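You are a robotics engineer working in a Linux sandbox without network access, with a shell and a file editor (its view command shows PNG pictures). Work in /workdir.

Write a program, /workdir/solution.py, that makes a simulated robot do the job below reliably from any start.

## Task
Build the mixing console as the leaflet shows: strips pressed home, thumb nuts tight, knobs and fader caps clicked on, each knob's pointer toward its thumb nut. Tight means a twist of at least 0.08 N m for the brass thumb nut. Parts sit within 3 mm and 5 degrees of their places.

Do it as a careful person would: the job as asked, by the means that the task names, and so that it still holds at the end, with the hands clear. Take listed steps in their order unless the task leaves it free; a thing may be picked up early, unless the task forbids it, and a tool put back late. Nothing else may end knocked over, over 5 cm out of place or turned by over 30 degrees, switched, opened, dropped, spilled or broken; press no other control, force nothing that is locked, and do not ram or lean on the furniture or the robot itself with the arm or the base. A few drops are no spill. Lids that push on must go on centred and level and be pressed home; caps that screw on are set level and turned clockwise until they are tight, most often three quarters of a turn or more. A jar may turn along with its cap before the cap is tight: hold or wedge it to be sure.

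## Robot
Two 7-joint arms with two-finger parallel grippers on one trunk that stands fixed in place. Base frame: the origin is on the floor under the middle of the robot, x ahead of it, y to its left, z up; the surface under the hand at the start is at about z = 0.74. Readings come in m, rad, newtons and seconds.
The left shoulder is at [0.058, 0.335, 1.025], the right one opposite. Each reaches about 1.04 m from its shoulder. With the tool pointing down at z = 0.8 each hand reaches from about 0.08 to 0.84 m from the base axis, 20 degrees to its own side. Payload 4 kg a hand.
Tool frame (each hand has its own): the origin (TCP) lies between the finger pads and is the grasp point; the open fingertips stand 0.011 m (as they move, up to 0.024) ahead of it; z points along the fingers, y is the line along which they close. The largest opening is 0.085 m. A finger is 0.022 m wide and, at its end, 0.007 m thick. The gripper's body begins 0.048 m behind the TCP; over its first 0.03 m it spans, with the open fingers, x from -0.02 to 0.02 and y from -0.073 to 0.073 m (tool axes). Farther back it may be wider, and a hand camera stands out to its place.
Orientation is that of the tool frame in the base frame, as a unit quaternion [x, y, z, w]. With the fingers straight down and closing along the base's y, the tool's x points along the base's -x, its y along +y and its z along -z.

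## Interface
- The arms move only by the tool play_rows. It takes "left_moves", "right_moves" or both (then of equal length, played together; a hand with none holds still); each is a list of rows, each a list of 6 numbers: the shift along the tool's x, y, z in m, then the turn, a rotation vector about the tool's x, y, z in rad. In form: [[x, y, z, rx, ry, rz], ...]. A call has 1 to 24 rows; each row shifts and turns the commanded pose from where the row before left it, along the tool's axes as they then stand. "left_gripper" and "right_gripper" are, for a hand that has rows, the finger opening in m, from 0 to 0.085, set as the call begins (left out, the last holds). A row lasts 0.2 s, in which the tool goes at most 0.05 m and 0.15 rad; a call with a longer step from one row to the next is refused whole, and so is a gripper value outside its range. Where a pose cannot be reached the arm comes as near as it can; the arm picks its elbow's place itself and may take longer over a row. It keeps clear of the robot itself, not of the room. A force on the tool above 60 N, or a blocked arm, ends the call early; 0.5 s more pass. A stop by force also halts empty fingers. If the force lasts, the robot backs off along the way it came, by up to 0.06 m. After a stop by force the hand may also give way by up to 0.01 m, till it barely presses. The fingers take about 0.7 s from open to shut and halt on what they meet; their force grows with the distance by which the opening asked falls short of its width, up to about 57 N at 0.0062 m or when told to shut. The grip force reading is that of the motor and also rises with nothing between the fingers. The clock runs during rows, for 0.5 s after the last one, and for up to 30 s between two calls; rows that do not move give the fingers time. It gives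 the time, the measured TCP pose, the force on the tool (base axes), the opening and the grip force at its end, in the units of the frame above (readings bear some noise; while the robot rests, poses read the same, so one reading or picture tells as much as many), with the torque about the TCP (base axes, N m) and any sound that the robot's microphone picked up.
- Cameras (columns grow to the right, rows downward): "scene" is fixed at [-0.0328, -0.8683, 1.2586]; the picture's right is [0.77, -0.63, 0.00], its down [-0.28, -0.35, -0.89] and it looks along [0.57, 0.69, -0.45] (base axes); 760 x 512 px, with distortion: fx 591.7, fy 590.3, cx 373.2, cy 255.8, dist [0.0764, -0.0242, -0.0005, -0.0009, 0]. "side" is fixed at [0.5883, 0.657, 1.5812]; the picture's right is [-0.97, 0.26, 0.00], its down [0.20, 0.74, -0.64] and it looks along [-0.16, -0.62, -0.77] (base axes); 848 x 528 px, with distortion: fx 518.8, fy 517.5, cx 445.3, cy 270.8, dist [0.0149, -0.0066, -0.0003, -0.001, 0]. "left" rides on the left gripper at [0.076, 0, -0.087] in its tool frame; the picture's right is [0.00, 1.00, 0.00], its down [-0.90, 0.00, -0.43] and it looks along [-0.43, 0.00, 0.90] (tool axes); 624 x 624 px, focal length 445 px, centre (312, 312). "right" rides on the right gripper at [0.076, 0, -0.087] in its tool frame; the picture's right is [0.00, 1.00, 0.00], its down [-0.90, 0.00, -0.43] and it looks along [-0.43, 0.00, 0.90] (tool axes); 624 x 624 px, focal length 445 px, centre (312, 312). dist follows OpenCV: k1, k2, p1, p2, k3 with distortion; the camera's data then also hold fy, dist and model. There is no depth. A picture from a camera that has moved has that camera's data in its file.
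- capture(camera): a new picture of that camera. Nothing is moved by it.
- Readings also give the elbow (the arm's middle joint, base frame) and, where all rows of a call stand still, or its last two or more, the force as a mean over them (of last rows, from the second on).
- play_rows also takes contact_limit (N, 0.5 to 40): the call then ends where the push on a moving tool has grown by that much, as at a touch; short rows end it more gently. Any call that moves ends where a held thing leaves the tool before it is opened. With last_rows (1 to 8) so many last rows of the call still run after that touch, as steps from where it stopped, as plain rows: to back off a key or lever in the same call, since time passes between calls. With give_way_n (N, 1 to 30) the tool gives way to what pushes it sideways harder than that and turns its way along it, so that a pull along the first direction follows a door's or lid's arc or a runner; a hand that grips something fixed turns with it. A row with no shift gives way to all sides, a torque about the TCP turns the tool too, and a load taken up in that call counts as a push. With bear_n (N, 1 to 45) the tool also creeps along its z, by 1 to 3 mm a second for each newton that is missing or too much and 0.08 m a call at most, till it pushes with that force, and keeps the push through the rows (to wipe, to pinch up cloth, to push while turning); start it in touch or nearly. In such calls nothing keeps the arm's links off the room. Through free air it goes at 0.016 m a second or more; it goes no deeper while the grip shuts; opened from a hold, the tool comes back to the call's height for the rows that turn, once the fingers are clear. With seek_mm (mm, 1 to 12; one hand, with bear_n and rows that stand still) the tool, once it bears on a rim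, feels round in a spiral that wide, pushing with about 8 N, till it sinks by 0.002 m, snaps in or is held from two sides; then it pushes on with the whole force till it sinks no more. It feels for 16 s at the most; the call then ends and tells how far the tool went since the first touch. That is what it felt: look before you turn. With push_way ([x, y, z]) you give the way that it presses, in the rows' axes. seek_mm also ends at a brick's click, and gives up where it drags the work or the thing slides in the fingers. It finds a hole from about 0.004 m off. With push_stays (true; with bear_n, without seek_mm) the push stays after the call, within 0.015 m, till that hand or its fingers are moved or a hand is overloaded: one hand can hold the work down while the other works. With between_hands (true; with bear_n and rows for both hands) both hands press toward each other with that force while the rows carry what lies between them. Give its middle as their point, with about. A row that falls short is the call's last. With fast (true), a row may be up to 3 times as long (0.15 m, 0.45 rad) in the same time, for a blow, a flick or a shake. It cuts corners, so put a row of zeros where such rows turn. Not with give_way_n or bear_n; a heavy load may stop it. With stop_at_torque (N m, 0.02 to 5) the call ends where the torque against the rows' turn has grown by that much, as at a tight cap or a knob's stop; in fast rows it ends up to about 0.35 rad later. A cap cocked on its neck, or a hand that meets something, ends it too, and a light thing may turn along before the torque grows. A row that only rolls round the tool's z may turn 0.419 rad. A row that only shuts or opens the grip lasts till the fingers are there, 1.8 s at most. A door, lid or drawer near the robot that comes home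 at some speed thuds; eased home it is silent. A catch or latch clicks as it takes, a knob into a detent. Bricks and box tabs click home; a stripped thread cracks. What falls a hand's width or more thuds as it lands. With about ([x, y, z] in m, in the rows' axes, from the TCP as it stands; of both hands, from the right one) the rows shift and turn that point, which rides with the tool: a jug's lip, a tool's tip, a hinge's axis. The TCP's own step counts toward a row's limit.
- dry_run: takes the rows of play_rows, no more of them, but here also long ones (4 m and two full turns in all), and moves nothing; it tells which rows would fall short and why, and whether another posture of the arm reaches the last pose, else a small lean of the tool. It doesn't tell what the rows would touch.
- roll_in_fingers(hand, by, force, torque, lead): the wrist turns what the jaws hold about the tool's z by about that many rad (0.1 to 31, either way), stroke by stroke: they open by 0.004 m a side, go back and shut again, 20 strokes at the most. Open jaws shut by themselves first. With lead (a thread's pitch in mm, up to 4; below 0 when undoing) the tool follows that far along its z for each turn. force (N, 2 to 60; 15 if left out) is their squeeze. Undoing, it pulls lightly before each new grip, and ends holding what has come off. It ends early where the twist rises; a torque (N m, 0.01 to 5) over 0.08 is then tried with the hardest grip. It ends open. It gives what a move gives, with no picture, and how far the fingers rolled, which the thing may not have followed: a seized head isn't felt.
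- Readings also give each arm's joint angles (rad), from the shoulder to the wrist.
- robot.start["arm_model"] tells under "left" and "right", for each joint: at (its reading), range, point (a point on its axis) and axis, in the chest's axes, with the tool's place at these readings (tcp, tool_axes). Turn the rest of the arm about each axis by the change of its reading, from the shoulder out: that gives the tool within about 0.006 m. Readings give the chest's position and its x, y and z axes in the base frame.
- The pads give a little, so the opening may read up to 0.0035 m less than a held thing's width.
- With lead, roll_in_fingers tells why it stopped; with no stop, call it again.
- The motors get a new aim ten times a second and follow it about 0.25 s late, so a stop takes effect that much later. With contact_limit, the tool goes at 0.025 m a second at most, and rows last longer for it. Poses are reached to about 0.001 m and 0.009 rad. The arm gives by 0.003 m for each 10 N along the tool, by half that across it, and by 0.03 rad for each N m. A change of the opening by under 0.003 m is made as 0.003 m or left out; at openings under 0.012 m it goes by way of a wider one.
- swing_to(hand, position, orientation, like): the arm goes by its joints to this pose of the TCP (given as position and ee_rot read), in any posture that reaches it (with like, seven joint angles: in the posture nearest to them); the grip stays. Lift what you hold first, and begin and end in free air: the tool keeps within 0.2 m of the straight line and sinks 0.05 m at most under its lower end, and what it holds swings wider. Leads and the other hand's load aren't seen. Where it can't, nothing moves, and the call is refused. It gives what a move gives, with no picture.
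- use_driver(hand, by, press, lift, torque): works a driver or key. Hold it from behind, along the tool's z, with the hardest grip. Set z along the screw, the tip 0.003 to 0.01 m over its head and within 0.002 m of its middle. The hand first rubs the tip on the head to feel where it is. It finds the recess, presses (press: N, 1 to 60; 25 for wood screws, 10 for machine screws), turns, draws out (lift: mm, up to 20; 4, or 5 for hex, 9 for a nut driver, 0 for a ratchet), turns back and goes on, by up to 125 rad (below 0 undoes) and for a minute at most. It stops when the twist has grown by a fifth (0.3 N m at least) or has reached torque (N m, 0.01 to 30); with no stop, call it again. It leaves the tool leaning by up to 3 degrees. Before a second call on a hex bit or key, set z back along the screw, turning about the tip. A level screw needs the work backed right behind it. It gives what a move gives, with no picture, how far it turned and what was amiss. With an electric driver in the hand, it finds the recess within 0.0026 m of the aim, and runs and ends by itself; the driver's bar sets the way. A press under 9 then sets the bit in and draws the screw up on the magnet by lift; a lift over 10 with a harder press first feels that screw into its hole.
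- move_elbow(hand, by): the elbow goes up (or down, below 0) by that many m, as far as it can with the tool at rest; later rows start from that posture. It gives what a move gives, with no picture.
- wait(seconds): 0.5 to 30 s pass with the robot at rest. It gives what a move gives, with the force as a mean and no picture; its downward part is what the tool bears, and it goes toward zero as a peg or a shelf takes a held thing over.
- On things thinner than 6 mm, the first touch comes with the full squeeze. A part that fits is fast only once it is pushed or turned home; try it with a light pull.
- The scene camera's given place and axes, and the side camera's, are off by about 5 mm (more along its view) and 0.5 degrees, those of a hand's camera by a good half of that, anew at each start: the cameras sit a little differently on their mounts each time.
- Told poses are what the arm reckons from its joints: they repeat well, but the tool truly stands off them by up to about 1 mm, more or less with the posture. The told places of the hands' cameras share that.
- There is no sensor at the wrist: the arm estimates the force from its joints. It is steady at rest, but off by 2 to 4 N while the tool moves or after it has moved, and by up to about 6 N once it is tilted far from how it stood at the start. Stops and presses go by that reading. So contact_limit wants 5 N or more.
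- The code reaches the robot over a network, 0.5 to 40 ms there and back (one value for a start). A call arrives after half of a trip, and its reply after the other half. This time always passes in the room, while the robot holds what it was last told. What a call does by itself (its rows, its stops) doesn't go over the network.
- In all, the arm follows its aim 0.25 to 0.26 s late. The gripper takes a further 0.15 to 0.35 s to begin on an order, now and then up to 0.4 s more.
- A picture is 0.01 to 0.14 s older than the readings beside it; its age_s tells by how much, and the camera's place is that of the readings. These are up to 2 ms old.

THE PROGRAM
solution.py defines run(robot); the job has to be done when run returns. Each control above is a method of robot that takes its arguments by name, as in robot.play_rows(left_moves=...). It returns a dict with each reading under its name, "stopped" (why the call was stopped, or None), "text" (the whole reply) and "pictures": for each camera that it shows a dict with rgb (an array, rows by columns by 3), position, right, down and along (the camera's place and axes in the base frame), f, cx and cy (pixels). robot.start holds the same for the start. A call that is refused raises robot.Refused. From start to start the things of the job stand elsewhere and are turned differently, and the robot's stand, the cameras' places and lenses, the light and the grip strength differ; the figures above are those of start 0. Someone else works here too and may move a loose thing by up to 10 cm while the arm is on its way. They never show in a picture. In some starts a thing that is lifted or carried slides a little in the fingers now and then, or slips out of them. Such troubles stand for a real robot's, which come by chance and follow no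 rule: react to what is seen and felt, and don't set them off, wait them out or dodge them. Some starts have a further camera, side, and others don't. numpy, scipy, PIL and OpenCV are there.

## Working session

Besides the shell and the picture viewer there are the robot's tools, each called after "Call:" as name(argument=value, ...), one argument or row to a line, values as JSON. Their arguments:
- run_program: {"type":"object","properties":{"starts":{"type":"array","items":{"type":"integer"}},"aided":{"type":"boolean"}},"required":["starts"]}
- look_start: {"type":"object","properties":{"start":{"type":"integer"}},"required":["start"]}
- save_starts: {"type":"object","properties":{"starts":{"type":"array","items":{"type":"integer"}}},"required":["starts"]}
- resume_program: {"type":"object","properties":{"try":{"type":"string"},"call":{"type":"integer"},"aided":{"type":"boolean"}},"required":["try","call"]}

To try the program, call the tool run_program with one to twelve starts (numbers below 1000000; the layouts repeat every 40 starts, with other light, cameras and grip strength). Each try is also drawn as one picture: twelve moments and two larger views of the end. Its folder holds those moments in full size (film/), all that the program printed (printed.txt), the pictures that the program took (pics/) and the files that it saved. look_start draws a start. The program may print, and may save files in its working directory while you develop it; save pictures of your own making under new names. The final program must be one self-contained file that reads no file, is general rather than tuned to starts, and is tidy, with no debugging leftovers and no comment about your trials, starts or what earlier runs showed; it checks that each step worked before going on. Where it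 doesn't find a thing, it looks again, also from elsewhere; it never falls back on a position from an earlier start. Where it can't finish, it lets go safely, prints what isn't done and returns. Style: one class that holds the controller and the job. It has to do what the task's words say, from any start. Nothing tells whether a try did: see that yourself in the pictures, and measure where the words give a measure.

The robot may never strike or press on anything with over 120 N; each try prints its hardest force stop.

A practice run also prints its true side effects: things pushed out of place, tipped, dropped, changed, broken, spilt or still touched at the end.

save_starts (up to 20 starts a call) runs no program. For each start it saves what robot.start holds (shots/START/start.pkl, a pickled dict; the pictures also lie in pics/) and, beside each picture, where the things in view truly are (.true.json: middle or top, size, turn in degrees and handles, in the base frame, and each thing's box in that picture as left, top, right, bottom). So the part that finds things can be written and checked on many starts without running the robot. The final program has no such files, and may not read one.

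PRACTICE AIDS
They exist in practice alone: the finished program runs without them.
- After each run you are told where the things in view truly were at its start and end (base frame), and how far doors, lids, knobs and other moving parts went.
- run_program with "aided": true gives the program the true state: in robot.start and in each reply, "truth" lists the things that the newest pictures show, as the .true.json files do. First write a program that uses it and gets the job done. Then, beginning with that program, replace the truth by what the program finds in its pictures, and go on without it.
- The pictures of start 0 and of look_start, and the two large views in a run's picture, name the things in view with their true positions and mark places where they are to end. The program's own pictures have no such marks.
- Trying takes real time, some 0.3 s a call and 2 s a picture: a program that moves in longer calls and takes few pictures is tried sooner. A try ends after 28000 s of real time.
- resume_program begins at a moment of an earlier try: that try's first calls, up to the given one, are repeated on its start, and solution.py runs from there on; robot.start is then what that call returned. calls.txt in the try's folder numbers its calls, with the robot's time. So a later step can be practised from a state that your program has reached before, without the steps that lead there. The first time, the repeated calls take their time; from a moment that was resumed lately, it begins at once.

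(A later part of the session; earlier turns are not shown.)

```bash
cd /workdir; cat src/e_job.py | sed -n 380,720p
```

```text
        if part.kind != "strip" and len(grasp.rests) > 1:
            frame = shifted(frame, OVERREACH * frame[:3, 2] * [1, 1, 0])
        self.glide([backed(frame, HOVER), backed(frame, 0.045)])
        self.settle(backed(frame, 0.022))
        if self.feel(frame) or is_near(self.tool(), frame, 2.5 * MM, 0.05):
            self.grip(0)
            if abs(self.opening() - grasp.width) < 1.8 * MM:
                self.loose = without(self.loose, part)
                shortfall = (inverse(self.tool()) @ frame)[:3, 3] * [1, 0, 1]
                self.held = moved(part, shifted(inverse(grasp.frame), shortfall))
                self.held.width, self.held.grasp = self.opening(), grasp
                return True
            self.grip(grasp.opening)
        self.misgrips.append(frame)
        self.glide([backed(frame, HOVER)])
        part = self.examine(part)
        if part is not None:
            part.sure = False
        return False

    def drag(self, part):
        """Slides a hemmed-in part into the open, with the closed fingertips on it; False if there is no way."""
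        plan = plan_drag(part, self.fixed() + without(self.loose, part), self.effort)
        if plan is None:
            return False
        self.use(plan.hand)
        self.travel(backed(plan.touch, HOVER), 0)
        self.settle(backed(plan.touch, 0.012))
        self.feel(backed(plan.touch, -0.003))
        start = self.tool()
        self.feel(shifted(start, plan.shift - MM * UP), 12.0)
        part.frame = shifted(part.frame, (self.tool() - start)[:3, 3] * [1, 1, 0])
        self.lose_track(middle(part))
        self.glide([backed(self.tool(), HOVER)])
        return True

    def let_go(self, play):
        """Opens the fingers a little and draws the hand back along them."""
        width, self.held = self.held.width, None
        self.grip(width + play)
        self.glide([backed(self.tool(), 0.045)])

    def leave(self, frame):
        """Lets go of the held part, which stays loose in this pose."""
        self.loose.append(moved(self.held, frame))
        if not self.held.sure:
            self.lose_track(frame[:3, 3])
        self.let_go(self.held.grasp.opening - self.held.grasp.width)

    def set_down(self, rest):
        """Puts the held part on the bench."""
        self.travel(shifted(rest, (0.026 + sag(self.held)) * UP) @ inverse(self.held.frame))
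        if self.held.kind == "strip" and self.held.sure:
            self.measure_held(self.look())
        if self.held.sure:
            self.glide([shifted(rest, 0.01 * UP) @ inverse(self.held.frame)])
        self.feel(shifted(rest, -0.004 * UP) @ inverse(self.held.frame), 5.0, 0.002)
        self.leave(rest)

    def put_aside(self):
        """Puts the held part on a free place of the bench, if there is one."""
        part, choice = moved(self.held, self.tool() @ self.held.frame), [(0, self.hand, self.held.grasp)]
        for underside in self.held.grasp.rests.values():
            plan = plan_rest(part, choice, choice, underside, self.bench, self.fixed() + self.loose)
            if plan is not None:
                return self.set_down(plan.rest)

    def put_down(self):
        """Lowers the held part where it is until it touches, and lets go."""
        self.feel(shifted(self.tool(), -clearance(moved(self.held, self.tool() @ self.held.frame)) * UP))
        self.leave(self.tool() @ self.held.frame)

    def measure_held(self, view):
        """Measures how the part sits in the fingers; if few of its edges agree, that is no longer sure."""
        tool = view.hand.frame
        fit = fit_in_hand(view, moved(self.held, tool @ self.held.frame), self.fixed() + self.loose)
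        self.held.sure = fit.share > 0.4
        if self.held.sure:
            self.held = moved(self.held, inverse(tool) @ fit.frame)

    def seat_in(self, view, kind, bay, others):
        """The pose of a seat; that of a knob or cap is taken from its own strip, as a view shows it."""
        seat = self.console.frame @ seat_of(kind, bay)
        if kind in ("strip", "nut"):
            return seat
        assembly = self.assembly()
        strip = next(thing for thing in assembly if (thing.kind, thing.colour) == ("strip", bay))
        fit = fit_edges([view], [strip], without(assembly, strip) + others, [0.3 * MM, 0.3 * MM, 0, 0, 0, 0.002], (3,))
        return fit.frame @ inverse(strip.frame) @ seat

    def aim(self, bay):
        """From one picture of both: the tool pose that puts the held part into its seat."""
        view = self.look()
        located = self.locate_console(view)
        self.measure_held(view)
        if not self.held.sure or self.held.frame[2, 2] > -np.cos(MOST_TILT):
            raise RuntimeError(f"the {self.held.kind} sits askew in the fingers")
        if not located:
            raise RuntimeError("the console has moved")
        part = moved(self.held, view.hand.frame @ self.held.frame)
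        seat = self.seat_in(view, part.kind, bay, [part])
        if part.kind == "nut":
            seat = pose(yawed(np.arctan2(part.frame[1, 0], part.frame[0, 0])), seat[:3, 3])
        return seat @ inverse(self.held.frame)

    def height_over(self, frame):
        return self.tool()[2, 3] - frame[2, 3]

    def insert(self, bay):
        """Lowers the held part into its bay or onto its stud, shaft or lever, and pushes on what snaps in."""
        kind, entry = self.held.kind, ENTRY[self.held.kind]
        goal = self.console.frame @ seat_of(kind, bay) @ inverse(self.held.frame)
        self.travel(aloft(self.hand, goal, self.load(), self.floor()))
        self.feel(shifted(goal, (entry + 0.006) * UP), stride=0.006)
        entered, misses, self.snaps = min(entry - 2.4 * MM, 0.009), 0, 0
        for _ in range(20):
            goal = self.aim(bay)
            error = np.linalg.norm((goal - self.tool())[:2, 3]) + 0.06 * np.linalg.norm((goal - self.tool())[:2, 0])
            reach, angle = 0.5 * MM * np.sqrt(max(misses - 1, 0)), 2.4 * misses
            goal = shifted(goal, reach * np.array([np.cos(angle), np.sin(angle), 0]))
            self.settle(shifted(goal, (entry + 0.003) * UP))
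            if error > 0.003 + reach:
                continue
            self.feel(shifted(goal, -0.001 * UP), 8.0)
            if entered < self.height_over(goal) < entry - 0.9 * MM:
                self.feel(shifted(self.tool(), -self.height_over(goal) * UP), 12.0)
            if self.height_over(goal) < entered:
                if kind == "nut":
                    return
                self.press(FULL_PUSH if kind == "strip" else GRIPPED_PUSH)
                if self.snaps > 0 or self.height_over(goal) < 3.5 * MM:
                    return
            early = self.height_over(goal) - entry
            self.glide([shifted(self.tool(), (0.004 + max(-early, 0)) * UP)])
            misses += 1
            if early > 2 * MM:
                self.held, misses = moved(self.held, shifted(self.held.frame, early * UP)), 0
        raise RuntimeError(f"the {kind} does not go on")

    def press(self, limit):
        """Pushes straight down, harder step by step, until something snaps home; then eases off."""
        rest, start, aim = self.force(), self.tool()[:3, 3], np.zeros(3)
        while self.snaps < 1 and self.force()[2] - rest[2] < limit and -aim[2] < 0.012 + 1.3 * limit * PUSH_GIVE:
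            step = np.r_[(self.force() - rest)[:2] * 0.3 * MM, -3 * MM]
            aim += step
            if not self.nudge(step):
                return
        load = self.force()[2] - rest[2]
        if load > 3:
            self.nudge((self.tool()[:3, 3] - start - aim) * (1 - 3 / load))

    def press_top(self, part):
        """Pushes a part into its seat with the closed fingertips."""
        top = apply(part.frame, np.array([0, TAB_Y * MM * (part.kind == "strip"), part.shape.corners[-1, 2]]))
        frame = pose(yawed(tool_numbers(self.tool())[5]) @ DOWN, top + tip_reach(0) * UP)
        self.grip(0)
        self.settle(shifted(frame, 0.01 * UP))
        self.feel(shifted(frame, -0.002 * UP))
        self.press(FULL_PUSH)
        self.glide([backed(self.tool(), 0.03)], 0.03)

    def press_strips(self):
        """Presses the fitted strips once more, as a push from the side may have popped one out."""
        for strip in self.assembly()[1:]:
            if strip.kind == "strip":
                _, hand, grasp = fitting_options("strip", strip.frame, [])[0]
                self.use(hand)
                self.travel(backed(strip.frame @ grasp.frame, 0.045), 0)
                self.snaps = 0
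                self.press_top(strip)
        self.popped = False

    def screw(self, nut):
        """Turns the held nut down its stud into this pose and lets go; True if it is tight."""
        self.held, place = None, (nut.frame @ nut.grasp.frame)[:3, 3] + 3 * MM * UP
        for _ in range(5):
            self.call("roll_in_fingers", hand=self.hand, by=31.0, force=20.0, torque=NUT_TORQUE, lead=1.0)
            tight = "rose to the torque" in self.state["text"]
            if tight or self.opening() < 3 * MM:
                break
            self.glide([tool_frame([*place, 0, 0, tool_numbers(self.tool())[5]])])  # The hand drifts as it rolls.
        self.grip(PARTS["nut"].width * MM + 0.008)
        self.glide([backed(self.tool(), 0.045)])
        return tight

    def drive_home(self, bay):
        """Lets go of the held part, which sits on its seat, once it is screwed or pressed home, and checks it."""
        part = moved(self.held, self.console.frame @ seat_of(self.held.kind, bay))
        if part.kind == "nut":
            home = self.screw(part)
        else:
            self.let_go(0.008)
            if self.snaps < 1:
                self.press_top(part)
            home = self.snaps > 0
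        if not home:
            part.sure = False
            self.loose.append(part)
            raise RuntimeError(f"the {part.kind} did not go home")
        self.check_seat(part, bay)

    def check_seat(self, part, bay):
        """Looks whether a part sits in its seat, and turns a knob until its pointer is right."""
        for _ in range(4):
            view = self.look()
            self.locate_console(view)
            seat = self.seat_in(view, part.kind, bay, [part])
            fit = fit_seated(view, moved(part, seat), self.assembly() + self.loose)
            error = inverse(seat) @ fit.frame
            if fit.share < 0.35 or np.linalg.norm(error[:3, 3]) > 3.5 * MM:
                self.lose_track(seat[:3, 3])
                raise RuntimeError(f"the {part.kind} is not in its seat")
            turn = np.arctan2(error[1, 0], error[0, 0])
            if "knob" not in part.kind or abs(turn) < POINTER_SLACK:
                self.fitted[part.kind, bay] = moved(part, seat_of(part.kind, bay))
                return
            self.twist(seat @ part.grasp.frame, part.grasp.width, np.clip(-turn, -0.35, 0.35))
        raise RuntimeError("its pointer is not toward the thumb nut")

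    def twist(self, frame, width, angle):
        """Grips a fitted knob at a tool pose and turns it."""
        self.settle(backed(frame, 0.022))
        self.feel(frame)
        self.grip(0)
        self.glide([pose(yawed(angle) @ self.tool()[:3, :3], self.tool()[:3, 3])])
        self.grip(width + 0.008)
        self.glide([backed(self.tool(), 0.045)])

    def bring(self, kind, bay):
        """Fetches a part, by way of other places on the bench if need be, and fits it."""
        for _ in range(10):
            seat = self.console.frame @ seat_of(kind, bay)
            if not fitting_options(kind, seat, self.fixed()):
                raise RuntimeError("the hands cannot get at its seat")
            self.search([(kind, bay)])
            parts = self.candidates(kind, bay)
            plans = ((part, plan_part(part, seat, self.fixed(), self.loose, self.bench, self.effort)) for part in parts)
            part, plan = next(((part, plan) for part, plan in plans if plan), (None, None))
            if plan is None:
                for part in parts:
                    part.sure = False
                if not any(self.drag(part) for part in parts):
                    raise RuntimeError("the hands cannot get at it" if parts else "it is not in sight")
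            elif not self.pick(part, plan):
                continue
            elif self.feel(shifted(self.tool(), 0.02 * UP), 15.0, 0.01):
                if plan.rest is None:
                    self.insert(bay)
                    return self.drive_home(bay)
                self.set_down(plan.rest)
            elif np.linalg.norm((part.frame - seat)[:2, 3]) < 3 * MM and is_upright(part):
                self.snaps = 1  # It lies in its seat and holds against a pull.
                return self.drive_home(bay)
            else:
                self.misgrips.append(self.tool())
                self.leave(part.frame)
        raise RuntimeError("it could not be picked up")

    def back_off(self):
        """After a failure: gets the hand free and makes sure of the console."""
        self.glide([shifted(self.tool(), (0.005 if self.held else 0.05) * UP)])
        if self.held and not self.held.sure:
            self.empty_hand()
        self.recover_console()

    def empty_hand(self):
        for release in (self.put_aside, self.put_down):
            if self.held:
                self.attempt(release)

    def draw_console_near(self):
        """Slides the console a little by a wall between its bays, if the arms would not reach all its seats."""
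        home = self.console.frame
        for _ in range(3):
            if worst_stretch(self.console.frame) < FULL_STRETCH - 6 * MM:
                return
            goal = plan_console(self.console, home, self.loose)
            walls = [pose(yawed(flip) @ DOWN, (x * MM, y * MM, 0.062))
                     for x, y, flip in product((-69, -27, 15), (-40, -5, 30), (np.pi / 2, -np.pi / 2))]
            _, hand, wall = min(((max(working_strain(hand, frame @ wall) for frame in (self.console.frame, goal))
                                  + 30 * np.linalg.norm(wall[:2, 3]), hand, wall) for hand in HANDS for wall in walls),
                                key=lambda option: option[0])
            self.use(hand)
            self.travel(backed(self.console.frame @ wall, HOVER), 0.022)
            if self.locate_console(self.look()):
                self.settle(backed(self.console.frame @ wall, 0.02))
                if self.feel(self.console.frame @ wall):
                    self.haul(wall, goal)
                self.glide([backed(self.tool(), 0.05)])
            self.recover_console()

    def haul(self, wall, goal):
        """Grips the console by a wall and slides it to a pose, making up for what the arm and the fingers give."""
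        turn = rotation_vector(goal[:3, :3] @ self.console.frame[:3, :3].T)[2]
        frame = goal @ wall
        self.grip(0)
        for _ in range(3):
            self.glide([pose(yawed(np.clip(turn, -GRIP_GIVE, GRIP_GIVE)) @ frame[:3, :3], frame[:3, 3])], stride=0.004)
        self.console = moved(self.console, goal)
        self.grip(0.022)

    def attempt(self, action, *seat):
        """Runs an action; if it fails in any way, says why and gives False."""
        try:
            action(*seat)
            return True
        except Exception as trouble:
            print(f"{name_of(*seat)}: {trouble}" if seat else trouble)
            return False

    def fill(self, kind, bay):
        """Tries a few times to fill one seat, and ends with an empty hand."""
        for _ in range(8):
            if (kind, bay) in self.fitted or self.state["time_s"] > PATIENCE:
                return
            if not self.attempt(self.bring, kind, bay):
                self.attempt(self.back_off)
                self.empty_hand()
            if self.popped and not self.held:
                self.attempt(self.press_strips)

    def build(self):
        """Does the leaflet's steps in their order and says what is left undone."""
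        if self.attempt(self.survey) or self.attempt(self.park) and self.attempt(self.survey):
            self.attempt(self.draw_console_near)
            for kind in STEPS:
                for bay in COLOURS:
                    self.fill(kind, bay)
                if any((kind, bay) not in self.fitted for bay in COLOURS):
                    break
        self.attempt(self.park)
        undone = [name_of(*seat) for seat in SEATS if seat not in self.fitted]
        print("Not done: " + ", ".join(undone) if undone else "The console is built.")


def run(robot):
    ConsoleBuilder(robot).build()
```

```bash
cd /workdir; cat src/d_plan.py
```

```text
# Planning

SHOULDERS = {"left": np.array([0.058, 0.335, 1.025]), "right": np.array([0.058, -0.335, 1.025])}
IDLE_ELBOWS = {"left": np.array([0.31, -0.32, 1.35]), "right": np.array([0.31, 0.32, 1.35])}  # Those of the other arm.
UPPER_ARM, FOREARM, HAND_LENGTH, FULL_STRETCH = 0.421, 0.314, 0.3095, 0.726
LEAST_LEAN = 0.2  # With the upper arm nearer to upright than this, the shoulder may swing round.
DOWN = np.diag([-1.0, 1.0, -1.0])
CAMERA = np.array([0.076, 0.0, -0.087])
HOVER = 0.07
UPRIGHT, LYING, INVERTED = range(3)
RELAY_COST = 5.0  # What it costs to set a part down and pick it up once more.
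PLAN_CELL, PLAN_CORNER, PLAN_SHAPE = 5 * MM, np.array([-0.1, -1.0]), (400, 300)
# How high over its seat a part is stopped when it misses its bay, stud, shaft or lever.
ENTRY = {"strip": 39.5 * MM, "nut": 10.7 * MM, "large knob": 10.4 * MM, "small knob": 10.4 * MM, "cap": 8.7 * MM}


def backed(frames, distance):
    """Tool poses drawn back along the fingers."""
    return frames @ pose(origin=(0, 0, -distance))


def posture(hand, frames):
    """The arm with its elbow up: its wrist's place, its room from the other arm, its bend, twist and roll."""
    x, y, z = np.moveaxis(frames[..., :3, :3], -1, 0)
    wrist = frames[..., :3, 3] - HAND_LENGTH * z
    stretch, out = np.linalg.norm(wrist - SHOULDERS[hand], axis=-1), unit(wrist - SHOULDERS[hand])
    side = unit(np.cross(UP, out))
    dip = np.arccos(np.clip((stretch ** 2 + FOREARM ** 2 - UPPER_ARM ** 2) / (2 * stretch * FOREARM), -1, 1))[..., None]
    forearm = out * np.cos(dip) - np.cross(out, side) * np.sin(dip)
    hinge = unit(np.cross(forearm, z))
    upper = unit(wrist - FOREARM * forearm - SHOULDERS[hand])
    return SimpleNamespace(wrist=wrist, stretch=stretch, room=np.linalg.norm(wrist - IDLE_ELBOWS[hand], axis=-1),
                           lean=np.arcsin((np.cross(UP, upper) * side).sum(-1)),
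                           bend=np.arccos(np.clip((forearm * z).sum(-1), -1, 1)),
                           twist=np.arccos(np.clip((hinge * side).sum(-1), -1, 1)),
                           roll=np.arctan2(-(hinge * x).sum(-1), -(hinge * y).sum(-1)))


def strain(hand, frames):
    """How awkward tool poses are for an arm: near 0 when easy, infinite when out of its range."""
    arm = posture(hand, frames)
    able = ((arm.stretch < FULL_STRETCH) & (arm.stretch > 0.29) & (arm.wrist[..., 0] > 0.24) & (arm.room > 0.22)
            & (arm.bend > 0.3) & (arm.bend < 1.93) & (arm.lean > LEAST_LEAN)
            & (arm.twist < 1.7) & (np.abs(arm.roll) < 2.8))
    cost = ((arm.stretch - 0.51) / 0.21) ** 8 + (arm.roll / 2.8) ** 8 + (0.24 / arm.room) ** 8 + 0.4 * arm.twist ** 2
    return np.where(able, cost, np.inf)


def working_strain(hand, frames, height=HOVER):
    """The strain of coming to tool poses along the fingers, which should be level and have to point downward."""
    worst = np.maximum(strain(hand, frames), strain(hand, backed(frames, height)))
    return np.where(frames[..., 2, 2] < -0.3, worst + 2 * (1 + frames[..., 2, 2]) + 6 * frames[..., 2, 1] ** 2, np.inf)


def crowding(frame, opening, others):
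    """How tight it is for an open hand to come to a pose along its fingers; infinite if it would touch."""
    points = np.vstack([apply(backed(frame, back), shape("hand", opening).surface) for back in (0, 0.012, 0.03, HOVER)])
    room = distance_to(points, others, 0.012) if points[:, 2].min() > TABLE_Z + MM else 0
    return 3 * (1 - room / 0.012) ** 2 + 3 * max(0, 2.5 - room / MM) if room > 0.8 * MM else np.inf


def blindness(frame, part, others):
    """The share of a part that other things hide from the camera of a hand that hovers over this pose."""
    eye = apply(backed(frame, HOVER), CAMERA)
    points = apply(part.frame, part.shape.corners * 0.7 + part.shape.centre * 0.3)
    return np.mean(cast(eye, unit(points - eye), others)[0] < np.linalg.norm(points - eye, axis=1) - 2 * MM)


def grasp_pair(closing, along, tip, width, play, rests, cost=0.0, final=False):
    """A way to hold a part, with the camera on either side; directions and mm are in the part's frame.

    The rests tell in which postures the part can be set down so, and its underside in each.
    A final grasp is one with which it can be fitted.
    """
    origin = tip * MM - along * tip_reach(width * MM)
    return [SimpleNamespace(frame=pose(np.c_[np.cross(y, along), y, along], origin), width=width * MM, rests=rests,
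                            opening=round((width + play) * MM, 3), cost=cost, final=final) for y in (closing, -closing)]


def strip_grasps():
    """A strip is held by the faces of its tab, by the tab's ends to turn it over, or lying by its body."""
    found, (x, y, _) = [], np.eye(3)
    for tilt in np.radians([0, -25, 25, -45, 45]):
        tip = np.array([0, TAB_Y + 6 * np.sin(tilt), 47 + 11 * abs(np.sin(tilt))])
        found += grasp_pair(x, rotation(x * tilt) @ -UP, tip, 6.7, 14, {UPRIGHT: -UP}, final=tilt == 0)
    for tilt in np.radians([0, -25, 25, -45, 45, -60, 60, -72, 72, -84, 84]):
        tip = np.array([-5.5 * np.sin(tilt), TAB_Y, 46 + 11 * abs(np.sin(tilt))])
        along = rotation(y * tilt) @ -UP
        downs = enumerate((-UP, rotation(y * np.copysign(STRIP_LIE, tilt)) @ -UP))
        found += grasp_pair(y, along, tip, 24, 9, {rank: down for rank, down in downs if along @ down > 0.3}, 0.3)
    for side, place in product((-1, 1), (-47.5, 25)):
        rests = {LYING: rotation(y * side * STRIP_LIE) @ -UP}
        found += grasp_pair(UP, -side * x, np.array([-side * 2, place, PLATE_TOP / 2]), PLATE_TOP, 7, rests, 2.0)
        for tilt, skew in product(np.radians([0, -25, 25, -45, 45]), (0, 0.12, 0.24)):
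            axes = rotation(y * side * skew) @ yawed(tilt)
            tip = np.array([side * (4 + 11 * abs(np.sin(tilt)) - 22 * skew), place, PLATE_TOP / 2])
            found += grasp_pair(axes @ UP, axes @ x * -side, tip, PLATE_TOP, 8 + 25 * skew, rests, 3 + 25 * skew)
    return found


def part_grasps(kind):
    """A small part is held by its sides or its ends, as deeply as its rests allow; in tight places less so."""
    found, form = [], PARTS[kind]
    tilts = np.array([11, 22, 35, 45, 55, 68, 79, 90, 101, 112, 125, 135, 145, 158, 169])
    for angle, tilt in product(range(0, 180, 90 if kind == "cap" else 15), np.radians([0, *tilts, *-tilts, 180])):
        closing = yawed(np.radians(angle))[:, 0]
        width, depth = np.roll([form.width, 23.8 if kind == "cap" else form.width], angle // 90)
        along, side = rotation(closing * tilt) @ -UP, np.cross(UP, closing) * np.sign(tilt)
        downs = {rank: down for rank, down in enumerate((-UP, side, UP)) if along @ down > 0.55}
        for rests in [downs] + [{rank: downs[rank]} for rank in downs if len(downs) > 1]:
            tip, turning = 9 * along, len(rests) > 1
            for rank, down in rests.items():
                margin = 1.5 if turning else 5.5 if kind == "nut" and tilt == 0 else 3.8
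                corner = tip @ down + 11 * np.linalg.norm(np.cross(along, down))
                tip = tip - down * max(0, corner + margin - (depth if rank == LYING else form.height) / 2)
            tip, final = tip + UP * form.height / 2, tilt == 0 and (kind == "nut" or abs(angle - 90) > 55)
            found += grasp_pair(closing, along, tip, width, 12, rests, 0.5 * turning, final)
            found += grasp_pair(closing, along, tip, width, 5, rests, 1.5 + 0.5 * turning, final)
            steep = along @ down > 0.97
            for shallow, aside in product((0, 4), (-7, 0, 7)) if steep else ():
                edge = tip - shallow * along + aside * unit(np.cross(np.cross(down, np.cross(closing, along)), down))
                found += grasp_pair(closing, along, edge, width, 5, rests, 3.0)
                if abs(tilt) == np.pi / 2:
                    found += grasp_pair(UP, along, tip - shallow * along + aside * closing, form.height, 6, rests, 3.0)
    return found


@lru_cache(maxsize=None)
def grasps(kind):
    """All ways to hold a kind of part, each with only those rests in which the hand clears the table."""
    found, body = strip_grasps() if kind == "strip" else part_grasps(kind), shape(kind, RED).surface
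    for grasp in found:
        hand = apply(grasp.frame, shape("hand", grasp.opening).surface)
        grasp.rests = {rank: down for rank, down in grasp.rests.items()
                       if (hand @ down).max() < (body @ down).max() - MM}
    return found


def fitting_options(kind, goal, others):
    """The hands and grasps with which a part can be brought into its seat, each with its cost."""
    options = []
    for grasp in grasps(kind):
        frame = goal @ grasp.frame
        costs = [(grasp.cost + float(working_strain(hand, frame, ENTRY[kind])), hand) for hand in HANDS if grasp.final]
        if any(cost < np.inf for cost, _ in costs):
            tight = crowding(frame, round(grasp.width + 8 * MM, 3), others)
            options += [(cost + tight, hand, grasp) for cost, hand in costs if cost + tight < np.inf]
    return sorted(options, key=lambda option: option[0])


def picking_options(part, choices, others, effort, count):
    """The cheapest of some hands and grasps with which a part can be picked up where it lies."""
    frames = part.frame @ np.array([grasp.frame for _, _, grasp in choices]).reshape(-1, 4, 4)
    by_hand = {hand: working_strain(hand, frames) + effort(hand, frames) for hand in HANDS}
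    costs = [cost + by_hand[hand][index] for index, (cost, hand, _) in enumerate(choices)]
    options = []
    for index in np.argsort(costs):
        if costs[index] == np.inf or len(options) == count and costs[index] > options[-1][0]:
            break
        _, hand, grasp = choices[index]
        cost = costs[index] + crowding(frames[index], grasp.opening, others)
        if cost < np.inf:
            options.append((cost + 4 * blindness(frames[index], part, others), hand, grasp))
            options = sorted(options, key=lambda option: option[0])[:count]
    return options


def plan_cells(points):
    """The columns and rows of points in the plans of the table."""
    return np.clip((points[..., :2] - PLAN_CORNER) / PLAN_CELL, 0, np.array(PLAN_SHAPE[::-1]) - 1).astype(np.int32)


def height_plan(things):
    """A plan of the table that holds the height of each thing over its outline."""
    heights = np.zeros(PLAN_SHAPE, np.float32)
    for corners in sorted((apply(thing.frame, thing.shape.corners) for thing in things), key=lambda c: c[:, 2].max()):
        cv2.fillConvexPoly(heights, cv2.convexHull(plan_cells(corners)), corners[:, 2].max() - TABLE_Z)
    return heights


def free_rests(part, underside, bench, others):
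    """Poses in which a part may be set down on the bench, and a cost for the nearness of other things."""
    on_bench = cv2.fillConvexPoly(np.zeros(PLAN_SHAPE, np.uint8), plan_cells(bench), 1)
    gaps = cv2.distanceTransform((height_plan(others) == 0).astype(np.uint8), cv2.DIST_L2, 5) * PLAN_CELL * on_bench
    places = np.argwhere(gaps[::5, ::5] > 0.025)[:, ::-1] * 5 * PLAN_CELL + PLAN_CORNER
    spins = [resting(part.kind, part.colour, yawed(yaw) @ lying_on(underside), np.zeros(2)).frame
             for yaw in np.radians(range(0, 360, 20))]
    rests = np.array(spins)[:, None].repeat(len(places), 1)
    rests[..., :2, 3] += places
    rests = rests.reshape(-1, 4, 4)
    spine = part.shape.centre + np.outer(np.linspace(-1, 1, 7), [0, part.shape.half[1], 0])
    cells = plan_cells((rests[:, None, :3, :3] @ spine[..., None])[..., 0] + rests[:, None, :3, 3])
    gap = gaps[cells[..., 1], cells[..., 0]].min(1) - part.shape.half[0 if underside[2] < -0.9 else 2]
    return rests[gap > 0.015], 2 * np.maximum(1 - gap[gap > 0.015] / (0.06 + sag(part)), 0)


def plan_rest(part, picks, onward, underside, bench, others):
    """The best pick and place on the bench for a part, so that it can be taken on from there."""
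    rests, costs = free_rests(part, underside, bench, others)
    if not picks or not onward or len(rests) == 0:
        return None
    onward_costs = np.array([cost + working_strain(hand, rests @ grasp.frame) for cost, hand, grasp in onward])
    costs = costs + onward_costs.min(0) + 2 * np.linalg.norm(rests[:, :2, 3] - part.frame[:2, 3], axis=1)
    totals = np.array([costs + cost + working_strain(hand, rests @ grasp.frame)
                       + 0.15 * rolling(hand, part.frame @ grasp.frame, rests @ grasp.frame)
                       for cost, hand, grasp in picks])
    for pick, rest in zip(*np.unravel_index(np.argsort(totals, axis=None)[:1200:3], totals.shape)):
        (_, hand, grasp), (_, _, regrasp) = picks[pick], onward[onward_costs[:, rest].argmin()]
        roomy = (crowding(rests[rest] @ hold.frame, hold.opening, others) < 1 for hold in (grasp, regrasp))
        if totals[pick, rest] < np.inf and all(roomy):
            return SimpleNamespace(hand=hand, grasp=grasp, rest=rests[rest])
    return None


def rolling(hand, start, goal):
    return np.abs(posture(hand, goal).roll - posture(hand, start).roll)


def plan_relay(part, rank, fittings, bench, others, effort):
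    """The cost and plan of setting a part down in a posture, so that it can then be brought into a better one."""
    choices = [(grasp.cost, hand, grasp) for grasp in grasps(part.kind) for hand in HANDS if rank in grasp.rests]
    picks = picking_options(part, choices, others, effort, 8)
    for cost, _, first in picks:
        underside = first.rests[rank]
        alike = [choice for choice in picks if choice[2].rests[rank] @ underside > 0.999]
        onward = [(0, hand, grasp) for _, hand, grasp in choices if grasp.rests[rank] @ underside > 0.999
                  and grasp.frame[:3, 2] @ grasp.rests.get(rank - 1, np.zeros(3)) > 0.45]
        plan = plan_rest(part, alike, fittings[:8] if rank == UPRIGHT else onward, underside, bench, others)
        if plan is not None:
            return cost, plan
    return np.inf, None


def plan_part(part, goal, fixed, loose, bench, effort):
    """How to take a part: straight to its seat, or else first to a better place or posture on the bench."""
    others = fixed + [other for other in loose if other is not part]
    fittings = fitting_options(part.kind, goal, fixed)
    direct = [(cost - fittings[0][0] + 0.1 * rolling(hand, part.frame @ grasp.frame, goal @ grasp.frame), hand, grasp)
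              for cost, hand, grasp in fittings if part.frame[2, 2] > 0.9]
    least, best = np.inf, None
    for least, hand, grasp in picking_options(part, direct, others, effort, 1):
        best = SimpleNamespace(hand=hand, grasp=grasp, rest=None)
    for rank in (UPRIGHT, LYING, INVERTED):
        if fittings and least > (rank + 1) * RELAY_COST:
            cost, plan = plan_relay(part, rank, fittings, bench, others, effort)
            if cost + (rank + 1) * RELAY_COST < least:
                least, best = cost + (rank + 1) * RELAY_COST, plan
    return best


def plan_drag(part, others, effort):
    """Where closed fingertips touch a part, and a shift on its level after which it could be gripped."""
    body = apply(part.frame, part.shape.surface)
    top = np.r_[middle(part)[:2], body[:, 2].max() + tip_reach(0)]
    touches = [pose(yawed(yaw) @ DOWN, top + aside * yawed(yaw)[:, axis])
               for yaw, aside, axis in product(np.radians(range(0, 360, 15)), (0, -0.005, 0.005), (0, 1))]
    grips = [(grasp.cost, hand, grasp) for grasp, hand in product(grasps(part.kind), HANDS)
             if grasp.rests and (part.frame @ grasp.frame)[2, 2] < -0.97]
    ways = []
    for heading, reach in product(np.radians(range(0, 360, 15)), np.arange(0.012, 0.09, 0.012)):
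        steps = np.outer(np.arange(0, reach + MM, 0.006), yawed(heading)[:, 0])
        after = moved(part, shifted(part.frame, steps[-1]))
        drop = cast(middle(after), -UP[None], others)[0][0] - (middle(part)[2] - body[:, 2].min())
        if drop < 5 * MM and distance_to((body + steps[1:, None]).reshape(-1, 3) + MM * UP, others) > -MM:
            ways += [(cost + 40 * reach, steps) for cost, _, _ in picking_options(after, grips, others, effort, 1)]
    for _, steps in sorted(ways, key=lambda way: way[0]):
        rooms = [max(crowding(shifted(touch, step), 0, others) for step in steps) for touch in touches]
        cost, hand, index = min((rooms[index] + 200 * np.linalg.norm(touch[:3, 3] - top) + effort(hand, touch)
                                 + working_strain(hand, touch), hand, index)
                                for index, touch in enumerate(touches) for hand in HANDS)
        if cost < np.inf:
            return SimpleNamespace(hand=hand, touch=touches[index], shift=steps[-1])
    return None


def tool_frame(numbers):
    """A tool pose from its place, its lean from upright about x and y, and its spin."""
    return pose(rotation([*numbers[3:5], 0]) @ yawed(numbers[5]) @ DOWN, numbers[:3])


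def tool_numbers(frame):
    lean = unit(np.cross(-UP, frame[:3, 2])) * np.arccos(np.clip(-frame[2, 2], -1, 1))
    upright = rotation(-lean) @ frame[:3, :3] @ DOWN
    return np.r_[frame[:3, 3], lean[:2], np.arctan2(upright[1, 0], upright[0, 0])]


def aloft(hand, frame, load, floor):
    """The nearest tool pose that is in reach and keeps the load's points over the floor, a plan of heights."""
    for _ in range(2):
        points = apply(frame, load)
        frame = shifted(frame, UP * max(0, np.max(TABLE_Z + floor[tuple(plan_cells(points).T[::-1])] - points[:, 2])))
        span = frame[:3, 3] - HAND_LENGTH * frame[:3, 2] - SHOULDERS[hand]
        flat = np.linalg.norm(span[:2])
        near, far, past_elbow = np.sqrt(np.maximum(np.array([0.28, FULL_STRETCH + 2 * MM, FOREARM]) ** 2 - (
            span[2] - np.array([0, 0, UPPER_ARM * np.cos(LEAST_LEAN)])) ** 2, 0))
        allowed = np.clip(flat, max(near, UPPER_ARM * np.sin(LEAST_LEAN) + past_elbow), far)
        frame = shifted(frame, np.r_[span[:2] * (allowed / flat - 1), 0])
    return frame


def plan_route(hand, start, goal, roll, load, floor, tall, carrying):
    """Tool poses that lead up, across and down, within the wrist's roll and clear of tall things.

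    What is carried stays low and goes gently, so that it would not fall far.
    """
    ends = [aloft(hand, frame, load, floor) for frame in (start, goal)]
    (first, last), stride = (tool_numbers(frame) for frame in ends), 0.028 if carrying else 0.044
    if carrying:
        first[2] = last[2] = min(first[2], last[2])
    spin, best = wrapped(last[5] - first[5]), (1.0, None)
    detours = ([0, 0, 0], [-0.1, 0, 0], [-0.2, 0, 0.05], [-0.1, 0, 0.2])
    for detour, turn in product(detours, (spin, spin - np.sign(spin) * 2 * np.pi)):
        last[5], aside = first[5] + turn, np.r_[detour, 0, 0, 0]
        keys, frames = [first, first + aside, last + aside, last], ends[:1]
        for a, b in zip(keys, keys[1:]):
            count = int(np.ceil(max(np.linalg.norm((b - a)[:3]) / stride, np.linalg.norm((b - a)[3:]) / 0.135)))
            frames += [aloft(hand, tool_frame(a + (b - a) * (i + 1) / count), load, floor) for i in range(count)]
        if carrying:
            heights = maximum_filter1d([frame[2, 3] for frame in frames], 3)
            frames = [aloft(hand, shifted(frame, UP * (z - frame[2, 3])), load, floor)
                      for frame, z in zip(frames, heights)]
        arm = posture(hand, np.array([start, *frames]))
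        rolls = np.unwrap(arm.roll) - arm.roll[0] + roll
        room = distance_to(np.vstack([apply(frame, load) for frame in frames]), tall, 0.015)
        fault = (max(0, np.abs(rolls).max() - 3) + max(0, arm.bend.max() - 2) + max(0, 0.15 - arm.bend.min())
                 + 10 * max(0, 0.2 - arm.wrist[:, 0].min(), 0.18 - arm.room.min()) + 70 * (0.015 - room))
        best = min(best, (fault, frames + [goal]), key=lambda route: route[0])
        if fault < 1e-6:
            break
    return best[1]


def vantage(hand, point, distance, roll, others):
    """A tool pose that points at a place with this wrist roll, and leans no more than it has to."""
    out = unit((point - SHOULDERS[hand]) * [1, 1, 0])
    for lean in sorted(np.arange(-0.4, 0.95, 0.1), key=abs):
        axes = rotation(np.cross(out, UP) * lean) @ yawed(np.arctan2(out[1], out[0]) + np.pi - roll) @ DOWN
        frame = backed(pose(axes, point), distance)
        if strain(hand, frame) < 1 and distance_to(apply(frame, shape("hand", 0.085).surface), others) >= 0.03:
            return frame
    return None


def worst_stretch(console_frames):
    """For poses of the console: how far the nearer arm has to stretch for the farthest seat."""
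    tools = np.array([backed(seat_of(kind, bay) @ grasps(kind)[0].frame, ENTRY[kind]) for kind, bay in SEATS])
    return np.min([posture(hand, console_frames[..., None, :, :] @ tools).stretch for hand in HANDS], axis=0).max(-1)


def plan_console(console, home, others):
    """A pose for the console, close to its home, in which the arms reach all its seats."""
    shifts = [(x, y, 0) for x, y in product(np.arange(-0.04, 0.041, 0.005), repeat=2) if np.hypot(x, y) < 0.043]
    motions = list(product(shifts, np.radians(np.arange(-18, 19, 3))))
    frames = np.array([pose(yawed(turn) @ home[:3, :3], home[:3, 3] + shift) for shift, turn in motions])
    costs = np.array([10 * np.linalg.norm(shift) + 8 * abs(turn) for shift, turn in motions])
    costs += 400 * np.maximum(worst_stretch(frames) - 0.708, 0)
    points = np.vstack([apply(other.frame, other.shape.surface[::2]) for other in others])
    best = np.argsort(costs)[:150]
    crowded = [200 * (0.012 - distance_to(points, [moved(console, frames[index])], 0.012)) for index in best]
    return frames[best[np.argmin(costs[best] + crowded)]]
```

```bash
cd /workdir; cat src/a_shapes.py; cat dev/build.py; cat dev/m_res.py dev/m_askew.py
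```

```text
"""Builds the mixing console: strips, thumb nuts, large knobs, small knobs, fader caps.

Every thing is a small set of boxes and cylinders.  These shapes serve to find the things in
the hand cameras' pictures, to measure their poses from their edges, and to keep the hands clear.
"""
from functools import lru_cache, reduce
from itertools import combinations, islice, product
from types import SimpleNamespace

import cv2
import numpy as np
from scipy.ndimage import maximum_filter1d
from scipy.signal import detrend
from scipy.spatial.transform import Rotation
from scipy.stats import theilslopes

MM = 0.001
TABLE_Z = 0.74
UP = np.array([0.0, 0.0, 1.0])
HANDS = ("left", "right")

TABLE, RED, YELLOW, GREEN, BLUE, GREY, WOOD, DARK, BLACK, WHITE, BRASS, STEEL, MIRROR, PAPER, HAND = range(15)
COLOURS = {RED: "red", YELLOW: "yellow", GREEN: "green", BLUE: "blue"}
# Brightness, red/green and blue/green of each paint, as logarithms relative to the table top.
TONES = np.array([
    [0.0, 0.0, 0.0], [-0.7, 0.9, 0.15], [-0.2, 0.0, -0.7], [-0.7, -0.68, -0.17], [-0.7, -0.5, 0.7],
    [-0.1, -0.12, 0.27], [-0.7, 0.2, 0.05], [-1.0, -0.12, 0.27], [-1.7, -0.1, 0.25],
    [0.1, -0.12, 0.25], [-0.3, 0.15, -0.75], [-0.3, -0.1, 0.22], [-0.4, -0.05, 0.1],
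    [0.1, -0.12, 0.25], [-1.7, -0.1, 0.25]])

# The console's frame: x across the bays, y toward the studs.  A strip's frame has the same axes.
BAY_X = {RED: -90.0, YELLOW: -48.0, GREEN: -6.0, BLUE: 36.0}
STRIP_Y, STRIP_Z, TAB_Y = 9.25, 10.0, -23.0
PLATE_TOP = 43.2
DECK_Z = TABLE_Z + (STRIP_Z + PLATE_TOP) * MM
STRIP_LIE = np.radians(84)
STEPS = ("strip", "nut", "large knob", "small knob", "cap")
SEATS = list(product(STEPS, COLOURS))
# Per small part: its place along the strip, the height of its underside there, its width, its height.
PARTS = {
    "nut": SimpleNamespace(y=76.0, z=43.3, width=20.4, height=15.0),
    "large knob": SimpleNamespace(y=41.2, z=45.0, width=22.0, height=17.8),
    "small knob": SimpleNamespace(y=9.0, z=45.0, width=16.0, height=17.8),
    "cap": SimpleNamespace(y=-67.0, z=44.5, width=14.0, height=15.8),
}
LEAFLET_WIDTH, LEAFLET_LEAN = 0.42, 0.44


# Poses and shapes

def rotation(vector):
    return cv2.Rodrigues(np.array(vector, float))[0]


def rotation_vector(matrix):
    return Rotation.from_matrix(matrix).as_rotvec()


def yawed(angle):
    return rotation(UP * angle)


def unit(vector):
    return vector / np.maximum(np.linalg.norm(vector, axis=-1, keepdims=True), 1e-12)


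def wrapped(angle):
    return (angle + np.pi) % (2 * np.pi) - np.pi


def pose(axes=np.eye(3), origin=(0.0, 0.0, 0.0)):
    matrix = np.eye(4)
    matrix[:3, :3], matrix[:3, 3] = axes, origin
    return matrix


def shifted(frame, shift):
    return pose(frame[:3, :3], frame[:3, 3] + shift)


def inverse(frame):
    return pose(frame[:3, :3].T, -frame[:3, :3].T @ frame[:3, 3])


def apply(frame, points):
    return points @ frame[:3, :3].T + frame[:3, 3]


def box(x, y, z, paint, is_round=False):
    """A solid from its ranges in mm: centre, half sizes, whether it is round about z, paint."""
    ranges = np.array([x, y, z], float) * MM
    return [*ranges.mean(1), *np.ptp(ranges, axis=1) / 2, is_round, paint]


def around(middle, size):
    return middle - size / 2, middle + size / 2


def disc(x, y, diameter, z, paint):
    return box(around(x, diameter), around(y, diameter), z, paint, True)


def console_solids():
    solids = [box((-112, 112), (-101, 101.7), (0, 49.9), DARK), box((58.1, 112), (-81.1, 99.7), (50, 53), GREY),
              box((-126, -112), (-104, 104.5), (0, 57), WOOD), box((112, 126), (-104, 104.5), (0, 57), WOOD)]
    for y in (40.3, 76.4):
        solids += [box((62, 108), around(y, 29.8), (53, 55.1), BLACK),
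                   box((64.7, 105.2), around(y, 24.4), (55.1, 55.3), WHITE)]
    for colour, x in BAY_X.items():
        solids += [box(around(x, 35.1), (-71.75, 59.75), (49.9, 50), BLACK),
                   box(around(x, 36.3), (-98.9, -84.55), (50, 50.5), colour),
                   disc(x, STRIP_Y + PARTS["nut"].y, 5.8, (50, 63), STEEL)]
    return solids


def strip_solids(colour):
    solids = [box(around(0, 33), (-79.4, 48.6), (0, 40.4), MIRROR),
              box(around(0, 41.1), (-90, 90), (40.4, PLATE_TOP), GREY),
              box((-20.65, -15.45), (-90.15, 60.2), (PLATE_TOP, PLATE_TOP + 0.2), colour),
              box((15.45, 20.65), (-90.15, 60.2), (PLATE_TOP, PLATE_TOP + 0.2), colour),
              box(around(0, 6.4), around(TAB_Y, 23), (PLATE_TOP, 64.7), colour),
              box(around(0, 2.3), (-85, -41), (PLATE_TOP, PLATE_TOP + 0.2), BLACK),
              box(around(0, 7.8), around(PARTS["cap"].y, 13.9), (PLATE_TOP, 44.6), BLACK),
              box(around(0, 3), around(PARTS["cap"].y, 8), (44.6, 53), MIRROR)]
    return solids + [disc(0, PARTS[kind].y, 6, (PLATE_TOP, 55), MIRROR) for kind in ("large knob", "small knob")]


def part_solids(kind, colour):
    width, top = PARTS[kind].width, PARTS[kind].height
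    if kind == "nut":
        return [disc(0, 0, width, (2.6, top - 0.3), BRASS), disc(0, 0, 14, (0, 2.6), BRASS),
                disc(0, 0, 6.2, (-0.05, top), BLACK)]
    mark = BLACK if colour == YELLOW else WHITE
    if kind == "cap":
        return [box(around(0, width), around(0, 23.8), (0, top), colour),
                box(around(0, 12.4), around(0, 2), (top, top + 0.2), mark),
                box(around(0, 3.6), around(0, 8.6), (-0.05, 0), BLACK)]
    return [disc(0, 0, width, (0, top - 1.2), colour), disc(0, 0, width - 0.8, (top - 1.2, top), colour),
            box(around(0, 2), (0.8, width / 2 - 0.6), (top, top + 0.4), mark), disc(0, 0, 6.2, (-0.05, 0), BLACK)]


def leaflet_solids():
    """The board, and in steps the stand behind it."""
    return [box(around(0, LEAFLET_WIDTH / MM), (38 * step, 38 * step + 38), (18 * step, 297 - 32 * step), PAPER)
            for step in range(6)]


def tip_reach(opening):
    """How far the fingertips stand ahead of the tool's origin."""
    return (np.sqrt(57.15 ** 2 - (opening / MM / 2 - 5.8) ** 2) - 32.8) * MM


def hand_solids(opening):
    tip, inner = tip_reach(opening) / MM, opening / MM / 2
    solids = [box((-20, 20), around(0, max(132, 2 * inner + 62)), (-78, -48), HAND),
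              disc(0, 0, 92, (-150, -68), HAND), disc(0, 0, 100, (-310, -150), HAND),
              disc(0, 0, 160, (-235, -165), HAND), box((30, 98), (-23, 23), (-125, -87), HAND)]
    for low, high, thick, half in ((0, 6, 8.5, 11), (6, 20, 12.5, 11), (20, 37, 17, 13.5),
                                   (37, 48, 31, 13.5), (48, tip + 48, 33, 19.5)):
        solids += [box((-half, half), (side * inner, side * (inner + thick)), (tip - high, tip - low), HAND)
                   for side in (-1, 1)]
    return solids


def outline_samples(solids, spacing):
    """Points on the solids' rims and edges, with the edges' directions."""
    points, tangents = [], []
    for solid in solids:
        centre, half = solid[:3], solid[3:6]
        levels = (-1, 1) if half[2] > 0.75 * MM else (1,)
        if solid[6]:
            angles = np.linspace(0, 2 * np.pi, max(12, int(2 * np.pi * half[0] / spacing)), endpoint=False)
            cos, sin, one = np.cos(angles), np.sin(angles), np.ones_like(angles)
            points += [centre + half * np.c_[cos, sin, level * one] for level in levels]
            tangents += [np.c_[-sin, cos, 0 * one]] * len(levels)
            continue
        for axis in range(3 if len(levels) == 2 else 2):
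            count = max(1, int(2 * half[axis] / spacing))
            run = np.outer((np.arange(count) + 0.5) * 2 / count - 1, np.eye(3)[axis])
            for signs in product((-1, 1), (-1, 1) if axis == 2 else levels):
                points.append(centre + half * (run + np.insert(signs, axis, 0)))
                tangents.append(np.tile(np.eye(3)[axis], (count, 1)))
    return np.vstack(points), np.vstack(tangents)


def surface_samples(solids):
    """Points all over the solids' surfaces, closer together on thin solids."""
    points = []
    for solid in solids:
        half = solid[3:6]
        spacing = np.clip(np.sort(half)[1] * 0.6, 5 * MM, 18 * MM)
        grid = np.array(list(product(*(np.linspace(-1, 1, int(np.ceil(2 * h / spacing)) + 1) for h in half))))
        grid = grid[np.abs(grid).max(1) > 0.999]
        if solid[6]:
            grid[:, :2] = unit(grid[:, :2]) * np.abs(grid[:, :2]).max(1, keepdims=True)
        points.append(solid[:3] + half * grid)
    return np.vstack(points)


@lru_cache(maxsize=None)
def shape(kind, variant=None):
    """The shape of a kind of thing; the variant is its colour, or a hand's opening."""
    builders = {"console": console_solids, "leaflet": leaflet_solids,
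                "strip": lambda: strip_solids(variant), "hand": lambda: hand_solids(variant)}
    solids = np.array(builders[kind]() if kind in builders else part_solids(kind, variant), float)
    low, high = (solids[:, :3] - solids[:, 3:6]).min(0), (solids[:, :3] + solids[:, 3:6]).max(0)
    edges, tangents = outline_samples(solids, np.clip(np.max(high - low) / 65, 0.8 * MM, 5 * MM))
    return SimpleNamespace(solids=solids, centre=(low + high) / 2, half=(high - low) / 2, edges=edges,
                           tangents=tangents, corners=np.array(list(product(*zip(low, high)))),
                           surface=surface_samples(solids[solids[:, 5] > 0.5 * MM]))


def seat_of(kind, bay):
    """Where a part of this bay belongs, in the console's frame."""
    y, z = (0, 0) if kind == "strip" else (PARTS[kind].y, PARTS[kind].z)
    return pose(origin=np.array([BAY_X[bay], STRIP_Y + y, STRIP_Z + z]) * MM)


def make_thing(kind, colour, frame):
    return SimpleNamespace(kind=kind, colour=colour, frame=frame, shape=shape(kind, colour), sure=True, doubt=0.0)


def moved(thing, frame):
    return SimpleNamespace(**{**vars(thing), "frame": frame})


def hue(kind, colour):
    """The colour by which a kind of part shows in the pictures."""
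    return YELLOW if kind == "nut" else colour


def middle(thing):
    return apply(thing.frame, thing.shape.centre)


def turned(thing, turn, pivot, shift=0):
    """A thing after a turn (a rotation vector) about a point, and a shift."""
    return moved(thing, pose(rotation(turn), pivot - rotation(turn) @ pivot + shift) @ thing.frame)


def handle(thing):
    """The point that the fingers go for: a strip's tab, or a small part's middle."""
    return apply(thing.frame, np.array([0, TAB_Y, 54]) * MM) if thing.kind == "strip" else middle(thing)


def undersides(kind):
    """The directions in a part's frame that may point down when it rests, the upright one first."""
    if kind == "strip":
        return [rotation([0, lie, 0]) @ -UP for lie in (0, STRIP_LIE, -STRIP_LIE)]
    return [-UP, *np.eye(3)[0 if kind == "cap" else 1:]]


def lying_on(underside):
    """The least turn that makes a direction point down."""
    return rotation(unit(np.cross(UP, underside) + [1e-9, 0, 0]) * np.arccos(np.clip(-underside[2], -1, 1)))


def is_upright(thing):
    return thing.frame[2, 2] > 0.98


def clearance(thing):
    """How high a thing's lowest point is over the table."""
    return apply(thing.frame, thing.shape.surface)[:, 2].min() - TABLE_Z


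def sag(part):
    """How much lower than it should a held part may hang, as it is not sure how it sits in the fingers."""
    return 0 if part.sure else 0.7 * part.shape.half.max()


def resting(kind, colour, axes, place, level=TABLE_Z):
    """A thing with these axes that rests on a level surface with its middle over the place."""
    form = shape(kind, colour)
    origin = np.r_[place[:2] - axes[:2] @ form.centre, level - np.min(form.surface @ axes[2])]
    return make_thing(kind, colour, pose(axes, origin))


def ray_lengths(origin, rays, centres, halves, rounds):
    """How far each ray goes until it enters each solid; infinite where it misses."""
    offset = origin - centres
    slope = 1 / np.where(np.abs(rays) < 1e-9, 1e-9, rays)[:, None]
    mid, span = -offset * slope, halves * np.abs(slope)
    enter, leave = (mid - span).max(2), (mid + span).min(2)
    if np.any(rounds):
        flat, off = rays[:, :2], offset[rounds, :2]
        square = np.maximum((flat ** 2).sum(1, keepdims=True), 1e-12)
        closest = -(flat @ off.T) / square
        chord = closest ** 2 - ((off ** 2).sum(1) - halves[rounds, 0] ** 2) / square
        root = np.sqrt(np.abs(chord)) * np.sign(chord)
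        enter[:, rounds] = np.maximum(enter[:, rounds], closest - root)
        leave[:, rounds] = np.minimum(leave[:, rounds], closest + root)
    return np.where((enter <= leave) & (enter > 0), enter, np.inf)


def cast(eye, rays, things):
    """For each ray: its length to the first hit, the paint there, and which thing it is (-1: table)."""
    length = np.where(rays[:, 2] < -1e-3, (TABLE_Z - 0.5 * MM - eye[2]) / np.minimum(rays[:, 2], -1e-3), 9.0)
    paint, owner = np.full(len(rays), TABLE), np.full(len(rays), -1)
    for index, thing in enumerate(things):
        form, axes = thing.shape, thing.frame[:3, :3]
        origin, local = (eye - thing.frame[:3, 3]) @ axes, rays @ axes
        toward = form.centre - origin
        near = np.flatnonzero(toward @ toward - np.maximum(local @ toward, 0) ** 2 <= form.half @ form.half)
        if len(near):
            solids = form.solids
            lengths = ray_lengths(origin, local[near], solids[:, :3], solids[:, 3:6], solids[:, 6] > 0)
            first, shortest = lengths.argmin(1), lengths.min(1)
            closer = shortest < length[near]
            hit = near[closer]
            length[hit], paint[hit], owner[hit] = shortest[closer], solids[first[closer], 7], index
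    return length, paint, owner


def distance_to(points, things, limit=0.03):
    """The least distance of any of the points from the things, or the limit if that is less."""
    least = limit
    for thing in things:
        form = thing.shape
        local = (points - thing.frame[:3, 3]) @ thing.frame[:3, :3]
        local = local[(np.abs(local - form.centre) < form.half + max(least, 0)).all(1)]
        if len(local):
            solids = form.solids
            offset = np.abs(local[:, None] - solids[:, :3])
            rounds = solids[:, 6] > 0
            offset[:, rounds, 0], offset[:, rounds, 1] = np.hypot(offset[:, rounds, 0], offset[:, rounds, 1]), 0
            gap = offset - solids[:, 3:6]
            least = min(least, np.min(np.linalg.norm(np.maximum(gap, 0), axis=2) + np.minimum(gap.max(2), 0)))
    return least
import sys,glob,os
src=''.join(open(f).read() for f in sorted(glob.glob('/workdir/src/?_*.py')))
if len(sys.argv)>1:
    src+=open('/workdir/dev/wrap.py').read()
    if len(sys.argv)>2: src+='SAVED=%r\n'%open(sys.argv[2],'rb').read()+'def restore(d):\n    vars(d).update(unpack(pickle.loads(SAVED)))\n'
    src+=open(sys.argv[1]).read() if os.path.exists(sys.argv[1]) else 'def MAIN(d):\n    '+sys.argv[1].replace('\\n','\n    ')+'\n'
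compile(src,'solution.py','exec')
open('/workdir/solution.py','w').write(src); print(len(src.splitlines()),'lines')
def MAIN(d):
    global PATIENCE
    d.hand = "left"
    for h in HANDS:
        d.hand = h; d.glide([shifted(d.tool(), np.clip(1.0 - d.tool()[2, 3], 0, 0.15) * UP)], 0.085)
        d.call("swing_to", hand=h, position=[0.42, 0.18 if h == "left" else -0.18, 1.1], orientation=[0, 1, 0, 0], like=[-0.3, 0.3, -0.9, 1.45, 0.25, 1.5, 2.5]) if 0 else None
        d.travel(tool_frame([0.45, 0.2 if h == "left" else -0.2, 1.1, 0, 0, 0])) if 0 else d.park()
    d.hand = None
    d.search = lambda *a, **k: None
    d.survey(); del d.search
    for part in list(d.loose):
        if part.kind == "strip" and is_near(part.frame, d.console.frame @ seat_of("strip", part.colour), 0.02, 0.2):
            d.loose = without(d.loose, part); d.fitted["strip", part.colour] = moved(part, seat_of("strip", part.colour))
    print(sorted(d.fitted))
    PATIENCE = d.state["time_s"] + LIMIT
    d.fill("strip", YELLOW)
    print(sorted(d.fitted))
LIMIT = 100
def MAIN(d):
    restore(d)
    try: d.aim(YELLOW)
    except RuntimeError as e:
        print(e); d.attempt(d.back_off); d.empty_hand()
    d.fill("strip", YELLOW)
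    print(sorted(d.fitted))
```

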